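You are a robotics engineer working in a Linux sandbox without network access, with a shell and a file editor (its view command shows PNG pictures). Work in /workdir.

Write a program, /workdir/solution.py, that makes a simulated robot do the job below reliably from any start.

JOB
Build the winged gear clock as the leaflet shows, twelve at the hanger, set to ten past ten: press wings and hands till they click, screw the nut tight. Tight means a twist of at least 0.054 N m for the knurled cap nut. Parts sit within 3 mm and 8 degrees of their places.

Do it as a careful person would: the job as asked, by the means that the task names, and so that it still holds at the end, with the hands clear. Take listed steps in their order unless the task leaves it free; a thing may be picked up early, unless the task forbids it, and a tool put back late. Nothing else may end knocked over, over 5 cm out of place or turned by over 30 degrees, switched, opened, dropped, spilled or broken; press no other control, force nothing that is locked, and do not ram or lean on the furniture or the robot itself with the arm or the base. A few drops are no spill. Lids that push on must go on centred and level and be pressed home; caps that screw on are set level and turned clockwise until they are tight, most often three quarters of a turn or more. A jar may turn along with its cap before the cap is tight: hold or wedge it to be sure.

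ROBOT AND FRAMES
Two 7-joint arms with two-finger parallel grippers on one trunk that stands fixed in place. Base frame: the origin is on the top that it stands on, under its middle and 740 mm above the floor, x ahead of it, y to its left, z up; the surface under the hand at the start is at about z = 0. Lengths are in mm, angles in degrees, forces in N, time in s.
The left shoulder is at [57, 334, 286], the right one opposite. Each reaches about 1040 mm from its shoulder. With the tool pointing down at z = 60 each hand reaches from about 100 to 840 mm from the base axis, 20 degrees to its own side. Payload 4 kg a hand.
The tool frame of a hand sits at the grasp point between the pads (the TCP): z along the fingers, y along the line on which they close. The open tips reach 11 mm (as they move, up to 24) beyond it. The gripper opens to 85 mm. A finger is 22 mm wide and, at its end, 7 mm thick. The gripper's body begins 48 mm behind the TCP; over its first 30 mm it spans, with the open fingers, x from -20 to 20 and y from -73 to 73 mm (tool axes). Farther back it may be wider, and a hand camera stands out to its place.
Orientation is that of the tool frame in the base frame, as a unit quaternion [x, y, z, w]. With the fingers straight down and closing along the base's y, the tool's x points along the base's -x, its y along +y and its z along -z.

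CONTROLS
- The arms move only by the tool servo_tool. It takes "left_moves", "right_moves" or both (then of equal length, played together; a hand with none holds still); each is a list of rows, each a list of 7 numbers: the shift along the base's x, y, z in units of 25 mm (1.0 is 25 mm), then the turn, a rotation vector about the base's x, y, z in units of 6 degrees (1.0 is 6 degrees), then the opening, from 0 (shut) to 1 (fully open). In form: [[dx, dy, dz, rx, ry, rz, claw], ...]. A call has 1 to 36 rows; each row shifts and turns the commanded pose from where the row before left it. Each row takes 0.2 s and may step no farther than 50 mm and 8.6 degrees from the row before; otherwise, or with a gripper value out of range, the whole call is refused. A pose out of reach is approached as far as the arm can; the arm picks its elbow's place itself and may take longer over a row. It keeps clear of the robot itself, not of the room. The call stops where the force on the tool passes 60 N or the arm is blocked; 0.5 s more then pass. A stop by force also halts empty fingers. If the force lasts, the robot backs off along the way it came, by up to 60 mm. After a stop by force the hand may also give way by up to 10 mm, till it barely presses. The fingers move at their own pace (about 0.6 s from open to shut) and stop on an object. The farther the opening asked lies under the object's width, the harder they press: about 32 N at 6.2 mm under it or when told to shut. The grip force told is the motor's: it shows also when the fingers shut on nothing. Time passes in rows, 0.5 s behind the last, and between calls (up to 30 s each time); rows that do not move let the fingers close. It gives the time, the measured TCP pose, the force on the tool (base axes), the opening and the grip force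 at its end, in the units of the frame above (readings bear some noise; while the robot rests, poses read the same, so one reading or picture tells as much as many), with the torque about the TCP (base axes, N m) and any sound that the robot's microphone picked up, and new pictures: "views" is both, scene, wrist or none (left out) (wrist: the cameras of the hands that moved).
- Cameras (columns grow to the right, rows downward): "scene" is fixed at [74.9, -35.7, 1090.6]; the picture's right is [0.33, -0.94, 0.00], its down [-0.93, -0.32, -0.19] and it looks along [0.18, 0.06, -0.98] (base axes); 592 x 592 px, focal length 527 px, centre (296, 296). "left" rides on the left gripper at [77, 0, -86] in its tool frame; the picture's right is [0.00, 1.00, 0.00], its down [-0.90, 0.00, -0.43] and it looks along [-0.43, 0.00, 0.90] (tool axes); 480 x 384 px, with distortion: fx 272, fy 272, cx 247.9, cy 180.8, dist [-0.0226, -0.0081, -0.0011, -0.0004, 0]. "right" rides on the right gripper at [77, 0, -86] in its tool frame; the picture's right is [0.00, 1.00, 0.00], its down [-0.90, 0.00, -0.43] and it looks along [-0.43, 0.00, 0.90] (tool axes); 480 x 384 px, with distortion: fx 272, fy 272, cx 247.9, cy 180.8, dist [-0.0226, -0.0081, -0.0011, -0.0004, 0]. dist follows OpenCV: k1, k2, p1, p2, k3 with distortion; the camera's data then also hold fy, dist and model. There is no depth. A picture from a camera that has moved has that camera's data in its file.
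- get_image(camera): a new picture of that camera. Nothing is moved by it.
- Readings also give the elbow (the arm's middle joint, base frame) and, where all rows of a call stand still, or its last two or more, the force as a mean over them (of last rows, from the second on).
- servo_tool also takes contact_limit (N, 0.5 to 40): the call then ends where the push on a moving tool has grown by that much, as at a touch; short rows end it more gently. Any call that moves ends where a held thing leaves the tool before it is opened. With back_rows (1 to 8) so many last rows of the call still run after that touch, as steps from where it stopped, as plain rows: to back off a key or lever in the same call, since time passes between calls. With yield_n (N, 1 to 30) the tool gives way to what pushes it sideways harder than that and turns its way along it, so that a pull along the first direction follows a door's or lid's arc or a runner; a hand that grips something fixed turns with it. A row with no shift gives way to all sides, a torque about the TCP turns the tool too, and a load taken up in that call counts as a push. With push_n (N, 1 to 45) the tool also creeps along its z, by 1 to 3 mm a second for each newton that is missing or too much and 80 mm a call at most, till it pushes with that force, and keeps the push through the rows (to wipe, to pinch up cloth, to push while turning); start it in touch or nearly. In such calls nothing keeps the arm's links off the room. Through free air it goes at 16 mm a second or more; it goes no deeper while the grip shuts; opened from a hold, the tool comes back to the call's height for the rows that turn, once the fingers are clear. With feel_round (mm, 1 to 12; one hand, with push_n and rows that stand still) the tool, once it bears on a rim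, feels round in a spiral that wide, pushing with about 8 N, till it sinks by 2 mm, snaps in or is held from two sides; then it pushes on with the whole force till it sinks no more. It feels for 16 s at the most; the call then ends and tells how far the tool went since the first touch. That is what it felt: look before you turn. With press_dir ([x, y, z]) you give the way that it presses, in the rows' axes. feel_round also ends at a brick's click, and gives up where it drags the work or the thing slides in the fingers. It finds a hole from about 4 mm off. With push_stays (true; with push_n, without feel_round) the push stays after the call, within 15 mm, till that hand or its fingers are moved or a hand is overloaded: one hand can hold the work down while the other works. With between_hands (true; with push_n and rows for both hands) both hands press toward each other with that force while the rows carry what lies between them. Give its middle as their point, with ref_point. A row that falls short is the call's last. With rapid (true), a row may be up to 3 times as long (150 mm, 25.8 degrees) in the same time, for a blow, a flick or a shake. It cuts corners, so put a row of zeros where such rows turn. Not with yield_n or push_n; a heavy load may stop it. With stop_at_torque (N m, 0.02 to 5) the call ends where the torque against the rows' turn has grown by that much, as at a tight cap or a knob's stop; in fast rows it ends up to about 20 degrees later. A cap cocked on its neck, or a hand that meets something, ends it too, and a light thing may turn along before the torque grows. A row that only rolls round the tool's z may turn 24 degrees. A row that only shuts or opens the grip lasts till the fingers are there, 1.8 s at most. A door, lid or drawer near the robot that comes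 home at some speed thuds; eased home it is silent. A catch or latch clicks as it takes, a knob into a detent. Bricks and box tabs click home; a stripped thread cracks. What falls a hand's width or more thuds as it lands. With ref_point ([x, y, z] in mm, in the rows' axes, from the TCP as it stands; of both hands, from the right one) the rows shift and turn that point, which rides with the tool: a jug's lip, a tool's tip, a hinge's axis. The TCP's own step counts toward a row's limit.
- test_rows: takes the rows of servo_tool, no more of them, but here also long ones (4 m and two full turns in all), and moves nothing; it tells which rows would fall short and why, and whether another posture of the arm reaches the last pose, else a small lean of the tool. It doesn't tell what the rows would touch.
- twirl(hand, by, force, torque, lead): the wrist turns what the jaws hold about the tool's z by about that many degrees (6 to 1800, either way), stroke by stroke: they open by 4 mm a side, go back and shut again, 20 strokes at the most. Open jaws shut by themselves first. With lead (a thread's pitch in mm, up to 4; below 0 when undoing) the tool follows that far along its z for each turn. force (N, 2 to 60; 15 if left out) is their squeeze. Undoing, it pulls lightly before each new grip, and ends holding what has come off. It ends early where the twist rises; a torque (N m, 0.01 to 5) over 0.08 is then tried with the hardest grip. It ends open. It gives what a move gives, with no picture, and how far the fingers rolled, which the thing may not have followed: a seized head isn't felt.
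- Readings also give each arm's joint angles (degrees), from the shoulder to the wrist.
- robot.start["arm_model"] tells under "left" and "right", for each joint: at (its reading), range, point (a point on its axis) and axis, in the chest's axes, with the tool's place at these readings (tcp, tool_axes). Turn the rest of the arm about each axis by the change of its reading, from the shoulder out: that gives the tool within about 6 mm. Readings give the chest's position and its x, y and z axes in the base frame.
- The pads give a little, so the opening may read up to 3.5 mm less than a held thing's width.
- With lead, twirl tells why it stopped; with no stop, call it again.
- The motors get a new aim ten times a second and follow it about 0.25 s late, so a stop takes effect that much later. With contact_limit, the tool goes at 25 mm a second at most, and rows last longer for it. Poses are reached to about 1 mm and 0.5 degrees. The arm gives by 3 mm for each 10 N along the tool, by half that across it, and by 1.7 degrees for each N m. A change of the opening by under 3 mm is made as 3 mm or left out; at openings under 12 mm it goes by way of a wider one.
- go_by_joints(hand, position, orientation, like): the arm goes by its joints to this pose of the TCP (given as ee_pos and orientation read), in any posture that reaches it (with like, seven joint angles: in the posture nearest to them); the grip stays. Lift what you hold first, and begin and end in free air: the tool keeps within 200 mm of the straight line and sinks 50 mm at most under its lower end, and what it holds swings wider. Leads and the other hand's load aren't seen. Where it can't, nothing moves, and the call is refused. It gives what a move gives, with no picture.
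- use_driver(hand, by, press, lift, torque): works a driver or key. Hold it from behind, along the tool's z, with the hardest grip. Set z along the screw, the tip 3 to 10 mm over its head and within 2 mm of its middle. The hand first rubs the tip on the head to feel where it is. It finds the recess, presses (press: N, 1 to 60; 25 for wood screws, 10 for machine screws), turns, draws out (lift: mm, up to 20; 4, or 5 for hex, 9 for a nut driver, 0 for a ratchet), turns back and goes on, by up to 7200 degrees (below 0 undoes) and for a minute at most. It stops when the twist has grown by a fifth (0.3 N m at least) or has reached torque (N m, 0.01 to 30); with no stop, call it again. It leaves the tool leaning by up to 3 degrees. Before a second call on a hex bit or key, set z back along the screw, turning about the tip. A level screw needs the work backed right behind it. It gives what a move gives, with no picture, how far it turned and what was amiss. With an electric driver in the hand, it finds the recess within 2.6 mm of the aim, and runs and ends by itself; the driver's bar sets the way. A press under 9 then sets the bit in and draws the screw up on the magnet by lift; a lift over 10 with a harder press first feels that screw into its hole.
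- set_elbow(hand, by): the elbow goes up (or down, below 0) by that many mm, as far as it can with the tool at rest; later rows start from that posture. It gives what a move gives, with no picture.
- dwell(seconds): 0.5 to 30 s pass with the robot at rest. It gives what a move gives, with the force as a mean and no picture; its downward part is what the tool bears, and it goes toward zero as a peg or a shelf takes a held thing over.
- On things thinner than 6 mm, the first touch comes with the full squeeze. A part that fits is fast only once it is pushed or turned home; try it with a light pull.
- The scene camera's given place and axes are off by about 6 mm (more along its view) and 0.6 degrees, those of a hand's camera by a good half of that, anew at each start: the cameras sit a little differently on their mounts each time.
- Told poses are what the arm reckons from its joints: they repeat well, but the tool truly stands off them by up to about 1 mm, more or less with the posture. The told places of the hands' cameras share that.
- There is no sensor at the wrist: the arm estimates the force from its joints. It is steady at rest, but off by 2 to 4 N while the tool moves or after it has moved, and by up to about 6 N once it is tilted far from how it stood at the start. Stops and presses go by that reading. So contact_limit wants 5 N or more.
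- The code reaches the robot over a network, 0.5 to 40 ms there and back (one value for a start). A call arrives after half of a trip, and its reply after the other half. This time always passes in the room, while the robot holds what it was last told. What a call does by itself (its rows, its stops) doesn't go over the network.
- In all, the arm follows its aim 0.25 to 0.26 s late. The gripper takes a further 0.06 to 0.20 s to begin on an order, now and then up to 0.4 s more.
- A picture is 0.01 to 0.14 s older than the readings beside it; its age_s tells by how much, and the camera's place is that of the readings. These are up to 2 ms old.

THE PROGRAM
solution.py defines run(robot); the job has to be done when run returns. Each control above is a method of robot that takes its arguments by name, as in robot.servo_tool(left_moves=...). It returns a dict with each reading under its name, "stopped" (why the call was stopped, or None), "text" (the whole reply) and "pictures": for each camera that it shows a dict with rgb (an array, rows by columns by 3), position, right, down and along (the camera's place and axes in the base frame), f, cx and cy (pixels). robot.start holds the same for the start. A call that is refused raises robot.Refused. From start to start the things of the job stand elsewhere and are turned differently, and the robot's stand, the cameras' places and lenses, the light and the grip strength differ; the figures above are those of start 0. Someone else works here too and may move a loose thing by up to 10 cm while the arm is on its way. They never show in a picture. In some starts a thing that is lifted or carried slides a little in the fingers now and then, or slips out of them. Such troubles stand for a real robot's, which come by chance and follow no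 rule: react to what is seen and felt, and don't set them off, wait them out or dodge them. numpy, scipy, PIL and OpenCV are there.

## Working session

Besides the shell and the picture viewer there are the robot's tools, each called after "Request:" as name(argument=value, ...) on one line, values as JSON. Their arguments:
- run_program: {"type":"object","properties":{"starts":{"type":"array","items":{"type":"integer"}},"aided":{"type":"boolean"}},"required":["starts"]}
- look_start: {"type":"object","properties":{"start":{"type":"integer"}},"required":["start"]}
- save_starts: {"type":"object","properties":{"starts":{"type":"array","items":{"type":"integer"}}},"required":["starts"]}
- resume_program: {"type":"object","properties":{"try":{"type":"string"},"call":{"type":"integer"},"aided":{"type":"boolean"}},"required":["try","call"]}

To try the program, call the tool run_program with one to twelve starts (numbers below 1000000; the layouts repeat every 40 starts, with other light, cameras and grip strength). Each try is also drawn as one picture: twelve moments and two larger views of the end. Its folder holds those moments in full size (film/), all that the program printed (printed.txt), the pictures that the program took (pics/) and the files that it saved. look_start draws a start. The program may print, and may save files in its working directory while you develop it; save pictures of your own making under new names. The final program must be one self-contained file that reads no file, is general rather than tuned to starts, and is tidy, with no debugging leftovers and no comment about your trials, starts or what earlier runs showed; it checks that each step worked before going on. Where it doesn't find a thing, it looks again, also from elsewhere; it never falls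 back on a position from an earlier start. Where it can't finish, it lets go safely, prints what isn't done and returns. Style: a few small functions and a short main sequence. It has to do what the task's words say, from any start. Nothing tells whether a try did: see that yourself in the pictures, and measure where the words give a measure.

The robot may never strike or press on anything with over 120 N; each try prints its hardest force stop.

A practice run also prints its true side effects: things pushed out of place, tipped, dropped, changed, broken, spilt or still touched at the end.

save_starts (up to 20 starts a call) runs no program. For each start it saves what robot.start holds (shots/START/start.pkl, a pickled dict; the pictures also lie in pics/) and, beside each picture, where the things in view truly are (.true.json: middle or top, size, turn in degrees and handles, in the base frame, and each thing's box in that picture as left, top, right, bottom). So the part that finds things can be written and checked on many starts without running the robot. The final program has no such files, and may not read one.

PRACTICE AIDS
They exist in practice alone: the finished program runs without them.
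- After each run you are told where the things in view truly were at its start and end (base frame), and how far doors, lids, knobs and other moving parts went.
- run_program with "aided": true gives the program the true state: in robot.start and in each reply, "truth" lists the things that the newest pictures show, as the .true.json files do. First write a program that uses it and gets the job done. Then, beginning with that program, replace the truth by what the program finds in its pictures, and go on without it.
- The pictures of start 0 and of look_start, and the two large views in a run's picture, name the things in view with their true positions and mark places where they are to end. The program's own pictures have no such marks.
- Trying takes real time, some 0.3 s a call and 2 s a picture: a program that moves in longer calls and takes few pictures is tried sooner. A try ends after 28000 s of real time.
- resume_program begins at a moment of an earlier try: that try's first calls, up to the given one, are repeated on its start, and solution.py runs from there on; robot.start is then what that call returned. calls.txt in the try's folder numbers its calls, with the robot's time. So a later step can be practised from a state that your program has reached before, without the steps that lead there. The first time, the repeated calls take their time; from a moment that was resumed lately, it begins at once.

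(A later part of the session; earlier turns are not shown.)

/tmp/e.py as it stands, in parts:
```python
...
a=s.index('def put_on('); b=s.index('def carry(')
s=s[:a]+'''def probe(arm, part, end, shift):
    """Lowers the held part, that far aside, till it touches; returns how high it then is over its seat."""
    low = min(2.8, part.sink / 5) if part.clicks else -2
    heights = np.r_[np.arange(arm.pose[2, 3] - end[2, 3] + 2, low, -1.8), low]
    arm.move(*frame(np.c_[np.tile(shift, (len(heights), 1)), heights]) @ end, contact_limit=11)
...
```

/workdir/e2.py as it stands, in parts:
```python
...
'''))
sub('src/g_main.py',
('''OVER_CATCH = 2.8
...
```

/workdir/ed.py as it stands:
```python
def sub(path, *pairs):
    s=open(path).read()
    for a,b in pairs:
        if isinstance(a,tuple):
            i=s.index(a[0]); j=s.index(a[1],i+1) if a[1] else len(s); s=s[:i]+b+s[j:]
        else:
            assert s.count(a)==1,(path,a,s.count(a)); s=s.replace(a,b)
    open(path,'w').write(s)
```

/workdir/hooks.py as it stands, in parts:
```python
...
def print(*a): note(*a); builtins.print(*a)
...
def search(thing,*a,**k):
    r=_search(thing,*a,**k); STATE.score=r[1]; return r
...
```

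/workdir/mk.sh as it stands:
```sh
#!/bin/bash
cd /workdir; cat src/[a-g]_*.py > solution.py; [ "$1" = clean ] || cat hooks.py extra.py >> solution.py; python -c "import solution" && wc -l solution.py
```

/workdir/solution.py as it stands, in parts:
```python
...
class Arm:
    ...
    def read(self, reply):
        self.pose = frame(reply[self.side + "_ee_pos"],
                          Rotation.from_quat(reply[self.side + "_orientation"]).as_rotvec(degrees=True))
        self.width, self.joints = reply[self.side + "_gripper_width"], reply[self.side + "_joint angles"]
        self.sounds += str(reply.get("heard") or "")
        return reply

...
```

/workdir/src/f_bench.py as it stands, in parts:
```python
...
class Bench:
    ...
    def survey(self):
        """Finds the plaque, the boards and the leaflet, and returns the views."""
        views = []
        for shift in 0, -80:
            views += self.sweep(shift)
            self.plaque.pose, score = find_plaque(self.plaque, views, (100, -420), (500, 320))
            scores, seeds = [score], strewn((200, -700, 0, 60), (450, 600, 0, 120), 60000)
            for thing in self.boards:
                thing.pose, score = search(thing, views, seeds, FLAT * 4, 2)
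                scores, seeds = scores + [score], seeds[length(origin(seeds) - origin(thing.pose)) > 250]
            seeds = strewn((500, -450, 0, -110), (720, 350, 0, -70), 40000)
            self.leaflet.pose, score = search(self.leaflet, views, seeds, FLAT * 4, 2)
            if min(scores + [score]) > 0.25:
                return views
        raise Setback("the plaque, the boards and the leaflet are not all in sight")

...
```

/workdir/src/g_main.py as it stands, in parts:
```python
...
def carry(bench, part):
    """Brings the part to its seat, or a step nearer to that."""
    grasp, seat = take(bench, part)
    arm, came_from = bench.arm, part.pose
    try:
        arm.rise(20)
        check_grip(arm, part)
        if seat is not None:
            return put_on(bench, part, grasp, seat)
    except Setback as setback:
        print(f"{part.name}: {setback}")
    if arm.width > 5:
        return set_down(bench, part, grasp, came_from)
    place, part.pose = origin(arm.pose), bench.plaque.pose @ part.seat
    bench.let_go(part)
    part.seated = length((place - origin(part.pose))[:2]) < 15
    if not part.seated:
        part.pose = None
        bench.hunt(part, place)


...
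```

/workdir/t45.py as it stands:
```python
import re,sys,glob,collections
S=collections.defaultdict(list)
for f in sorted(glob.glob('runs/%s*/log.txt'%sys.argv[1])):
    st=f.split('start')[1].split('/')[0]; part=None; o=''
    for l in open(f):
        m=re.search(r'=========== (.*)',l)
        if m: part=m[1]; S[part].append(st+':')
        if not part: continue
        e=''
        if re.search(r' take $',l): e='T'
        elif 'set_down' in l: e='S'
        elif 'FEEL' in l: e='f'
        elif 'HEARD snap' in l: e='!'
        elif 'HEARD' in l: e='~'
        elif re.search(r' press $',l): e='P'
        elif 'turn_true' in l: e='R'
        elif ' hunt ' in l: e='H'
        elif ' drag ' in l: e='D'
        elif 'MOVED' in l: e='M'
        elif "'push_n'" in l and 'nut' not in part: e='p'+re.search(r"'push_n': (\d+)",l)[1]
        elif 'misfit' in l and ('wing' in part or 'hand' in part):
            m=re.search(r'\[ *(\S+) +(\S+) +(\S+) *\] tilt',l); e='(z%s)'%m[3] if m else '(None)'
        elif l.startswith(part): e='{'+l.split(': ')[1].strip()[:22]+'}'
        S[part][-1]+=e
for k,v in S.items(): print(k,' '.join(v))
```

```bash
cd /workdir; python - <<'EOF'
import glob,re,numpy as np,collections
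D=collections.defaultdict(list)
for r in sorted(glob.glob('runs/01[89]*')+glob.glob('runs/020*')):
    part=''
    for l in open(r+'/log.txt'):
        if '====' in l: part=l.split('= ')[-1].strip()
        m=re.search(r'adjust #\d+ (\w+) .*\[([\d., ]+)\]$',l.strip())
        if m: D['adjust'].append((min(map(float,m[2].split(','))),r[5:]))
        m=re.search(r'see_ring #\d+ ([\d.]+)',l)
        if m: D['see_ring '+('first' if not part else 'close')].append((float(m[1]),r[5:]))
        m=re.search(r'see_plaque #\d+ ([\d.]+)',l)
        if m: D['see_plaque'].append((float(m[1]),r[5:]+part[:4]))
        m=re.search(r'confirm #\d+ \w+ ([\d.]+)',l)
        if m and 'ring' not in part: D['confirm '+part].append((float(m[1]),r[5:]))
        m=re.search(r'misfit #\d+ [a-z ]+([\d.]+)',l)
        if m: D['misfit '+part].append((float(m[1]),r[5:]))
for k,v in sorted(D.items()):
    v.sort(); print('%-24s n%4d med %.2f'%(k,len(v),v[len(v)//2][0]),' '.join('%.2f(%s)'%(a,b.replace('_start','/')) for a,b in v[:5]))
EOF
python t45.py 020
```

```text
adjust                   n  70 med 0.47 0.42(019/43) 0.43(018/11) 0.44(019/77) 0.44(020/113) 0.45(018/14)
confirm black gear       n  38 med 0.40 0.34(018/10) 0.34(019/42) 0.35(019/43) 0.36(018/28) 0.36(020/106)
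confirm brass gear       n  38 med 0.49 0.40(019/43) 0.41(020/93) 0.43(020/96) 0.45(020/113) 0.46(018/3)
confirm cap nut          n  53 med 0.53 0.35(019/73) 0.37(019/73) 0.38(019/73) 0.39(020/98) 0.41(019/73)
confirm copper gear      n  36 med 0.47 0.35(019/43) 0.37(018/8) 0.37(019/74) 0.38(020/86) 0.38(020/89)
confirm hour hand        n  38 med 0.42 0.21(018/37) 0.31(019/40) 0.31(019/62) 0.32(019/77) 0.37(018/37)
confirm left wing        n  37 med 0.32 0.23(019/40) 0.23(020/87) 0.26(020/106) 0.26(020/87) 0.27(018/8)
confirm minute hand      n  44 med 0.39 0.19(019/40) 0.34(018/3) 0.34(018/3) 0.35(018/14) 0.35(018/3)
confirm right wing       n  39 med 0.32 0.24(020/89) 0.26(018/8) 0.26(019/42) 0.26(020/97) 0.27(018/3)
confirm steel gear       n  36 med 0.37 0.31(020/106) 0.32(019/72) 0.32(020/113) 0.34(019/42) 0.35(018/28)
confirm verdigris gear   n  36 med 0.40 0.26(018/28) 0.35(020/98) 0.36(018/10) 0.37(019/72) 0.38(019/79)
misfit black gear        n  35 med 0.36 0.31(020/86) 0.32(018/8) 0.33(018/11) 0.33(019/79) 0.33(020/96)
misfit brass gear        n  35 med 0.44 0.39(020/89) 0.40(019/40) 0.40(020/113) 0.42(018/37) 0.42(019/42)
misfit cap nut           n  71 med 0.43 0.08(019/73) 0.36(019/74) 0.36(020/89) 0.38(018/37) 0.38(019/45)
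misfit copper gear       n  35 med 0.45 0.40(020/97) 0.43(019/40) 0.43(019/43) 0.43(020/87) 0.43(020/89)
misfit hour hand         n  82 med 0.31 0.22(019/40) 0.23(019/42) 0.25(019/40) 0.25(020/115) 0.26(019/42)
misfit left wing         n  85 med 0.35 0.26(018/8) 0.29(020/113) 0.30(018/14) 0.30(018/8) 0.30(020/116)
misfit minute hand       n  79 med 0.26 0.21(019/40) 0.22(018/8) 0.23(018/15) 0.23(018/21) 0.23(018/27)
misfit numeral ring      n  35 med 0.43 0.42(018/15) 0.42(018/3) 0.42(018/8) 0.42(019/42) 0.42(019/45)
misfit right wing        n  72 med 0.35 0.23(018/3) 0.25(018/10) 0.28(019/42) 0.29(020/97) 0.30(018/23)
misfit steel gear        n  35 med 0.31 0.24(019/40) 0.26(020/113) 0.28(018/37) 0.28(019/71) 0.28(020/115)
misfit verdigris gear    n  35 med 0.41 0.35(020/98) 0.37(018/14) 0.37(020/86) 0.38(020/97) 0.39(018/27)
see_plaque               n1568 med 0.39 0.27(018/8blac) 0.27(020/93left) 0.28(018/3righ) 0.28(019/40nume) 0.28(019/43righ)
see_ring close           n  39 med 0.44 0.33(018/14) 0.40(018/15) 0.40(018/3) 0.40(019/54) 0.41(018/14)
see_ring first           n  35 med 0.35 0.31(018/23) 0.32(018/21) 0.32(019/71) 0.32(019/79) 0.33(018/11)
steel gear 106:T 113:T 115:T 116:T 86:T 87:T 89:T 93:T 96:T 97:T 98:T
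copper gear 106:T 113:T 115:T 116:T 86:T 87:T 89:T 93:T{the arm stopped on its}HT 96:HT 97:T 98:T
brass gear 106:T 113:T 115:T 116:T 86:T 87:T 89:T 93:T 96:T 97:T 98:T
numeral ring 106:T 113:T 115:T 116:T 86:T 87:T 89:T 93:T 96:T 97:T 98:T
left wing 106:T(z1.6)R(z2.7)Pp20!p32(z-0.6) 113:T(z3.8)R(z3.)Pp20!p32(z-0.1) 115:T(z3.9)R(z1.1)Pp20!p32(z-1.7) 116:T(z3.7)P!p20(z-0.1) 86:T(z2.8)R(z2.1)Pp20!p32(z0.6) 87:T{it is not in the finge}HT(z2.1)P!p20(z0.5) 89:T(z2.8)P!p20(z1.6) 93:T(z1.2)Pp20!p32(z0.4) 96:T(z3.7)P!p20(z0.4) 97:T(z3.1)R(z3.6)P!p20(z1.5) 98:T(z1.8)Pp20!p32(z0.8)
right wing 106:T{it did not go onto its}ST(z1.8)Pp20!p32(z0.2) 113:T(z3.5)P!p20(z0.6) 115:T(z0.2)P!p20(z-0.3) 116:T(z0.9)P!p20(z-1.2) 86:T(z1.6)P!p20(z0.6) 87:T(z1.6)P!p20(z-1.) 89:T(z2.)Pp20!p32(z-0.3) 93:T(z1.4)P!p20(z0.4) 96:T(z1.2)P!p20(z-0.) 97:T{the arm stopped on its}HT(z0.9)Pp20!p32(z0.1) 98:T(z2.9)Pp20!p32(z-0.3)
black gear 106:T 113:T 115:T 116:T 86:T 87:T 89:T 93:T 96:T 97:T 98:T
verdigris gear 106:T 113:T 115:T 116:T 86:T 87:T 89:T 93:T 96:T 97:T 98:T
hour hand 106:T(z2.9)P!p20(z0.1) 113:T(z3.)P!p20(z0.9) 115:T(z2.)R(z0.6)P!(z-0.4) 116:T(z3.1)P!p20(z0.8) 86:T(z2.1)R(z1.4)P!(z1.3) 87:T(z1.9)P!(z1.4) 89:T(z1.4)P!p20(z0.5) 93:T(z1.8)P!(z1.4) 96:T(z1.9)R(z1.6)P!p20(z-0.) 97:T(z2.6)P!(z1.) 98:T(z2.8)R(z2.9)P!p20(z1.1)
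minute hand 106:T(z3.3)P!(z0.7) 113:T(z3.)R(z2.8)P!(z0.7) 115:T(z1.8)P!(z-0.1) 116:T(z2.1)R(z2.8)P!(z0.8) 86:T(z3.)P!(z1.2) 87:T(z2.8)P!(z1.2) 89:T(z2.9)R(z2.1)P!(z-0.6) 93:T(z3.4)P!(z0.7) 96:T(z0.1)R(z-0.7)P!(z0.2) 97:T(z2.7)R(z2.9)P!(z0.4) 98:T(z2.3)P!(z-1.6)
cap nut 106:T 113:T 115:T 116:T 86:T 87:T 89:TST 93:T{the arm stopped on its}HT 96:TST 97:T 98:TST
```

```bash
cd /workdir; for r in runs/020_start*; do echo "== $r"; awk '/=========== cap nut/{f=1} f' $r/log.txt | grep "contact_limit': 11\|misfit\|plan #\|STOP\|HEARD" | cut -c1-130 | head -12; done; grep -B6 -A12 "stopped on its way" runs/020_start93/log.txt runs/020_start97/log.txt -h | cut -c1-190
```

```text
== runs/020_start106
 699  1260    plan #130 right lean -0 hub [ 0.  0. 19.] seat
 707  1274    plan #132 right lean -0 hub [ 0.  0. 19.] seat
 725  1295    move #135 {'contact_limit': 11} touch off [0.5 0.6 5.1] F [1.4 0.  1.1]
 727  1298    move #135 {'contact_limit': 11}  off [-0.1  0.1  2.1] F [-0.1  0.1  6.7]
 736  1309    misfit #137 cap nut 0.41 [ 0.3 -0.1  0.4] tilt 0.6 yaw -11.0 err [-0.7  0.   0.6] t1/0 y0
 755  1516    misfit #140 cap nut 0.43 [ 0.4 -0.3 -4.2] tilt 0.7 yaw 8.8 err [-1.4  0.7  1.1] t1/0 y-0
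== runs/020_start113
 635  1119    plan #121 right lean -0 hub [ 0.  0. 19.] seat
 647  1143    plan #123 right lean -0 hub [ 0.  0. 19.] seat
 665  1170    move #126 {'contact_limit': 11}  off [0.1 0.8 5.7] F [ 0.2 -2.8 10. ]
 667  1172    move #126 {'contact_limit': 11}  off [-0.1  0.4  2.3] F [ 1.3 -0.1  5.8]
 676  1184    misfit #128 cap nut 0.46 [ 0.2 -0.   0.6] tilt 0.5 yaw 7.1 err [-0.5  0.1  0.8] t0/0 y-0
 695  1399    misfit #131 cap nut 0.46 [ 0.  -0.5 -4.6] tilt 0.9 yaw 4.8 err [-0.1  0.1  0.5] t1/0 y0
== runs/020_start115
 645  1155    plan #125 right lean -0 hub [ 0.  0. 19.] seat
 657  1178    plan #127 right lean -0 hub [ 0.  0. 19.] seat
 674  1201    move #130 {'contact_limit': 11}  off [0.4 0.9 5.4] F [-2.7 -2.   8.6]
 676  1204    move #130 {'contact_limit': 11}  off [-0.2 -0.   2.3] F [-4.2 -1.9  3.9]
 685  1217    misfit #132 cap nut 0.43 [-0.3  0.1  1.1] tilt 1.5 yaw 14.7 err [0.7 1.5 1.3] t1/0 y0
 704  1422    misfit #135 cap nut 0.42 [-0.3 -0.2 -4.1] tilt 1.1 yaw 4.2 err [1.  1.8 1. ] t1/0 y-0
== runs/020_start116
 624  1136    plan #119 right lean -0 hub [-0.  0. 20.] seat
 636  1160    plan #121 right lean -0 hub [-0.  0. 18.] seat
 654  1191    move #124 {'contact_limit': 11} touch off [ 0.5 -0.4  7.8] F [-0.2  0.5  1.3]
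 656  1194    move #124 {'contact_limit': 11}  off [0.  0.5 2.3] F [-0.7 -0.6  5.1]
 665  1205    misfit #126 cap nut 0.44 [-0.  -0.   0.7] tilt 0.9 yaw 8.5 err [ 1.  -2.2  1. ] t1/0 y-0
 684  1408    misfit #129 cap nut 0.45 [-0.1  0.3 -3.9] tilt 0.8 yaw -11.2 err [ 0.8 -1.7  1.3] t1/0 y-0
== runs/020_start86
 619  1079    plan #121 right lean -0 hub [ 0.  0. 19.] seat
 628  1094    plan #123 right lean -0 hub [ 0.  0. 20.] seat
 645  1114    move #126 {'contact_limit': 11} touch off [0.2 0.8 5.6] F [-2.1  0.5  1.8]
 647  1117    move #126 {'contact_limit': 11} touch off [-0.3  0.1  5.6] F [-1.4  0.4  2.4]
 648  1118    move #126 {'contact_limit': 11} touch off [-0.3 -0.7  5.5] F [-1.1  0.7  3.3]
 649  1120    move #126 {'contact_limit': 11}  off [-0.3  0.5  2.3] F [-0.7 -0.9  8.3]
 658  1135    misfit #128 cap nut 0.40 [ 0.1 -0.3  0.3] tilt 2.0 yaw 10.7 err [ 0.1 -0.7  0.3] t2/0 y0
 677  1340    misfit #131 cap nut 0.44 [ 0.  -0.1 -4.6] tilt 0.9 yaw -2.6 err [ 0.7 -0.6  0.5] t1/0 y-0
== runs/020_start87
 662  1199    plan #132 right lean -0 hub [ 0.  0. 19.] seat
 671  1214    plan #134 right lean -0 hub [ 0.  0. 19.] seat
 688  1235    move #137 {'contact_limit': 11}  off [ 1.3 -0.2  5.5] F [-1.6 -5.6  6.8]
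 690  1237    move #137 {'contact_limit': 11}  off [ 0.8 -0.2  2.1] F [-1.2 -4.2  4.1]
 699  1252    misfit #139 cap nut 0.41 [-0.   0.2  0.4] tilt 1.0 yaw 12.7 err [-0.3 -1.   0.6] t1/0 y0
 718  1454    misfit #142 cap nut 0.42 [ 0.  -0.3 -4.4] tilt 1.5 yaw -8.8 err [-0.2 -1.   0.8] t2/0 y0
== runs/020_start89
 628  1115    plan #119 right lean -0 hub [ 0.  0. 20.] STAGE
 639  1135    plan #121 right lean -0 hub [ 0.  0. 20.] STAGE
 654  1159    plan #122 left lean -0 hub [ 0.  0. 20.] seat
 675  1203    plan #126 left lean -0 hub [ 0. -0. 19.] seat
 692  1223    move #129 {'contact_limit': 11}  off [0.6 0.3 5.4] F [0.1 2.2 8.2]
 694  1225    move #129 {'contact_limit': 11}  off [0.8 0.1 2.2] F [0.8 2.4 3.1]
 703  1236    misfit #131 cap nut 0.36 [0.6 0.1 1.3] tilt 2.8 yaw -3.7 err [-0.1  0.1  1.5] t3/0 y0
 722  1446    misfit #134 cap nut 0.38 [ 0.3  0.7 -4.5] tilt 2.0 yaw 1.2 err [0.5 0.1 0.6] t2/0 y0
== runs/020_start92
== runs/020_start93
 632  1122    plan #126 right lean -0 hub [-0.  0. 20.] seat
 644  1145    plan #128 right lean -0 hub [ 0. -0. 19.] seat
 653  1160     STOPPED servo_tool stopped in row 11 (right hand): the held thing left the tool; the commanded pose is now the meas
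 668  1187    plan #133 right lean -0 hub [ 0.  0. 19.] seat
 684  1218    plan #137 right lean -0 hub [ 0.  0. 20.] seat
 701  1243    move #140 {'contact_limit': 11}  off [0.2 0.5 5.7] F [ 0.3 -0.9 10.6]
 703  1245    move #140 {'contact_limit': 11}  off [-0.1  0.2  1.9] F [-0.4 -0.1  4.7]
 712  1259    misfit #142 cap nut 0.48 [ 0.1 -0.1  0.3] tilt 0.6 yaw 0.6 err [-0.9  2.   0.4] t1/0 y0
 731  1465    misfit #145 cap nut 0.40 [ 0.2  0.2 -4.3] tilt 0.5 yaw -2.5 err [-0.3  2.1  0.7] t1/0 y-0
== runs/020_start96
 798  1472    plan #159 right lean -80 hub [ 4. -0. 22.] STAGE
 818  1508    plan #163 right lean -80 hub [ 0.  0. 22.] STAGE
 834  1538    plan #164 left lean -0 hub [-0.  0. 22.] seat
 854  1579    plan #168 left lean -0 hub [ 0.  0. 19.] seat
 871  1600    move #171 {'contact_limit': 11} touch off [-0.1 -0.6  5.6] F [0.8 1.  1.2]
 873  1603    move #171 {'contact_limit': 11}  off [ 0.4 -0.3  2.5] F [0.4 1.  5.9]
 882  1615    misfit #173 cap nut 0.44 [-0.2  0.1  0.5] tilt 1.6 yaw -11.1 err [0.3 0.1 0.5] t2/0 y0
 901  1819    misfit #176 cap nut 0.42 [-0.3 -0.3 -4. ] tilt 1.3 yaw -11.2 err [0.4 0.7 1. ] t1/0 y0
== runs/020_start97
 684  1229    plan #130 right lean -0 hub [ 0. -0. 19.] seat
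 696  1250    plan #132 right lean -0 hub [ 0.  0. 19.] seat
 713  1276    move #135 {'contact_limit': 11} touch off [ 1.  -1.   5.7] F [-1.2 -1.1  0.4]
 715  1280    move #135 {'contact_limit': 11} touch off [-0.7 -0.   5.6] F [-0.5 -2.4  0.9]
 716  1281    move #135 {'contact_limit': 11} touch off [0.5 0.1 5.4] F [ 0.1 -1.7  1.1]
 717  1283    move #135 {'contact_limit': 11} touch off [0.5 0.  5.5] F [-0.1 -1.8  1.4]
 718  1284    move #135 {'contact_limit': 11} touch off [-0.8  0.2  5.4] F [ 0.5 -1.4  0.1]
 719  1286    move #135 {'contact_limit': 11} touch off [ 0.2 -0.2  5.3] F [ 0.3 -1.5  0.1]
 720  1288    move #135 {'contact_limit': 11} touch off [0.3 0.4 5.9] F [-0.1 -0.5  0.3]
 721  1289    move #135 {'contact_limit': 11} touch off [ 0.3 -0.4  5.2] F [-0.1  0.1  0.4]
 722  1291    move #135 {'contact_limit': 11}  off [-1.8 -0.8  2.3] F [-2.1 -3.2  7.4]
 731  1302    misfit #137 cap nut 0.47 [0.1 0.1 0.6] tilt 0.5 yaw -13.9 err [-1.1 -0.4  0.6] t1/0 y-0
== runs/020_start98
 644  1162    plan #127 right lean -65 hub [-0.  0. 23.] STAGE
 664  1202    plan #131 right lean -65 hub [ 4. -0. 22.] STAGE
 680  1232    plan #132 right lean -0 hub [ 0.  0. 22.] seat
 697  1268    plan #136 right lean -0 hub [ 0.  0. 19.] seat
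 714  1289    move #139 {'contact_limit': 11} touch off [0.2 0.4 6.3] F [ 0.1 -0.7  2.1]
 716  1292    move #139 {'contact_limit': 11}  off [-0.1  0.6  2.2] F [-0.5 -0.6  6.2]
 725  1306    misfit #141 cap nut 0.41 [-0.2  0.1  0.6] tilt 1.2 yaw 14.8 err [ 1.5 -0.3  0.8] t1/0 y-0
 744  1511    misfit #144 cap nut 0.42 [ 0.2 -0.1 -4.2] tilt 1.2 yaw -1.4 err [0.9 0.3 0.9] t1/0 y0
 203   427    confirm #44 left 0.50 [ 225.6 -156.8   15. ] tilt 0 err [-0.4  0.2  1. ] t0/0 y-0
 203   427    plan #44 left lean -0 hub [ 0.   0.  23.1] seat
 209   443    move #45 {'contact_limit': 8}  off [0.7 0.2 0.1] F [0.3 0.1 1.6]
 210   444    move #45 shut 12.9
 211   445   put_on 
 212   446     STOPPED servo_tool stopped in row 5 (left hand): the held thing left the tool; the commanded pose is now the measured one
copper gear: the arm stopped on its way
 214   448   hunt copper gear near [ 229.7 -141.2  109.6]
 227   465    recognise #49 [ 224. -167.   12.] ['^coppe 0.27-', 'coppe 0.47', 'black 0.13-'] missing 0
 227   465   take 
 227   465    plan #49 left lean -0 hub [-0.  -0.  23.1] seat
 243   500     recognise #53 [ 226. -158.   15.] ['^coppe 0.31-', 'coppe 0.53'] missing 0
 243   500    confirm #53 left 0.53 [ 225.9 -158.7   15.5] tilt 0 err [-0.1  0.3  1.5] t0/0 y-0
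 243   500    plan #53 left lean -0 hub [-0.   0.  23.1] seat
 249   516    move #54 {'contact_limit': 8}  off [0.2 0.  0.3] F [ 1.4 -0.3 -0.7]
 250   517    move #54 shut 13.5
 251   518   put_on 
 254   521     fit_held #55 0.32 hub [ 0.2 -0.7 23.4] turned [0.  0.6 0.1] w 13.5 | on seat [-0.6  0.3 58.1] 0.1 err [-0.2  0.4  1.4] t1/0 y-0
 254   521     see_plaque #55 0.49 [248.   77.3   0.3] -55.3  err [0.4 0.5] -0
--
 644  1145    confirm #128 right 0.57 [ 444.9 -311.2   15.5] tilt 0 err [-0.1  1.9  0.5] t0/0 y-0
 644  1145    plan #128 right lean -0 hub [ 0. -0. 19.] seat
 650  1156    move #129 {'contact_limit': 8}  off [-0.7  0.3  0.5] F [-1.   0.6  0.5]
 651  1157    move #129 shut 17.7
 652  1158   put_on 
 653  1160     STOPPED servo_tool stopped in row 11 (right hand): the held thing left the tool; the commanded pose is now the measured one
cap nut: the arm stopped on its way
 655  1162   hunt cap nut near [ 349.3 -122.8  106.5]
 668  1187    recognise #133 [362. -91.  12.] ['^cap n 0.34', 'cap n 0.46'] missing 0
 668  1187   take 
 668  1187    plan #133 right lean -0 hub [ 0.  0. 19.] seat
 684  1218     recognise #137 [358. -94.   8.] ['^cap n 0.36', 'cap n 0.50'] missing 0
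 684  1218    confirm #137 right 0.50 [358.1 -94.4   7.2] tilt 0 err [0.1 2.6 0.2] t0/0 y-0
 684  1218    plan #137 right lean -0 hub [ 0.  0. 20.] seat
 690  1231    move #138 {'contact_limit': 8}  off [-0.5 -0.4 -0.3] F [0.  0.5 0.5]
 691  1232    move #138 shut 18.0
 692  1233   put_on 
 695  1236     fit_held #139 0.34 hub [ 0.2 -0.4 20.1] turned [-0.1  0.7  1.7] w 18.0 | on seat [-1.  -0.2 19. ] -1.7 err [0.1 2.3 0.2] t1/1 y-0
 695  1236     see_plaque #139 0.34 [247.4  79.3   0.1] -55.1  err [-0.2  2.4] -0
--
 390   754    confirm #77 left 0.26 [406.5 -15.3  14.7] tilt 2 err [-1.  -0.5  1.1] t2/0 y-1
 390   754    plan #77 left lean 8 hub [-0.  -0.  23.1] seat
 396   768    move #78 {'contact_limit': 8}  off [-0.6  0.   0.6] F [-1.  -1.2  2.1]
 397   769    move #78 shut 16.1
 398   770   put_on 
 399   771     STOPPED servo_tool stopped in row 4 (left hand): the held thing left the tool; the commanded pose is now the measured one
right wing: the arm stopped on its way
 401   772   hunt right wing near [371.9 -19.4 109.6]
 414   799    recognise #82 [422.  -9.  12.] ['^right 0.14', 'right 0.26', 'hour  0.13-', 'minut 0.14'] missing 0
 414   799   take 
 414   799    plan #82 left lean 8 hub [-0.  -0.  23.1] seat
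 431   837     recognise #86 [400.  -2.  15.] ['^right 0.13-', 'right 0.31', 'hour  0.14-', 'minut 0.17'] missing 0
 431   837    confirm #86 left 0.31 [399.4  -1.9  13.9] tilt 0 err [-1.1  0.1  0.3] t0/0 y-1
 431   837    plan #86 left lean 8 hub [ 0.  -0.  22.1] seat
 437   852    move #87 {'contact_limit': 8}  off [ 0.  -0.4  0.4] F [-0.9 -0.8  2.1]
 438   853    move #87 shut 15.6
 439   854   put_on 
 442   859     fit_held #88 0.25 hub [ 0.4  0.5 22.3] turned [ 0.1  1.6 -1.7] w 15.6 | on seat [ 0.5 -1.1 61.4] 2.0 err [-0.1  1.1  1.6] t2/1 y-1
 442   859     see_plaque #88 0.40 [ 292.6 -239.4   -0.3] -76.2  err [0.3 0.7] 1
```

```bash
cd /workdir; python - <<'EOF'
from ed import sub
sub('src/f_bench.py',('if min(scores + [score]) > 0.25:','if min(scores + [score]) > 0.18:'))
sub('src/g_main.py',
('''    except Setback as setback:
        print(f"{part.name}: {setback}")
    if arm.width > 5:
''','''    except Setback as setback:
        print(f"{part.name}: {setback if arm.width > 5 else 'it has slipped out of the fingers'}")
    if arm.width > 5:
'''))
EOF
./mk.sh clean; awk '{ if (length($0)>m) m=length($0) } END {print m}' solution.py
python - <<'EOF'
import ast,re,collections
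s=open('/workdir/solution.py').read(); t=ast.parse(s)
words=collections.Counter(re.findall(r'[A-Za-z_]\w*',s))
names=set()
for n in ast.walk(t):
    if isinstance(n,(ast.FunctionDef,ast.ClassDef)): names.add(n.name)
    if isinstance(n,ast.Name) and isinstance(n.ctx,ast.Store): names.add(n.id)
    if isinstance(n,ast.Attribute) and isinstance(n.ctx,ast.Store): names.add(n.attr)
    if isinstance(n,ast.alias): names.add(n.name)
print('used once:',[n for n in names if words[n]==1])
for n in ast.walk(t):
    if isinstance(n,ast.FunctionDef):
        loads={x.id for x in ast.walk(n) if isinstance(x,ast.Name) and isinstance(x.ctx,ast.Load)}
        st={x.id for x in ast.walk(n) if isinstance(x,ast.Name) and isinstance(x.ctx,ast.Store)}|{a.arg for a in n.args.args}
        u=st-loads-{'_','self'}
        if u: print(n.name,u)
print(sorted(((n.end_lineno-n.lineno+1,n.name) for n in ast.walk(t) if isinstance(n,ast.FunctionDef)),reverse=True)[:8])
EOF
grep -n "truth\|open(\|start[0-9]\|pickle" solution.py
```

```text
1420 solution.py
136
used once: ['numpy']
[(28, 'take'), (24, 'inspect'), (24, 'best_move'), (22, 'line_up'), (19, 'carry'), (19, 'agreement'), (18, 'see_plaque'), (18, 'make_parts')]
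```

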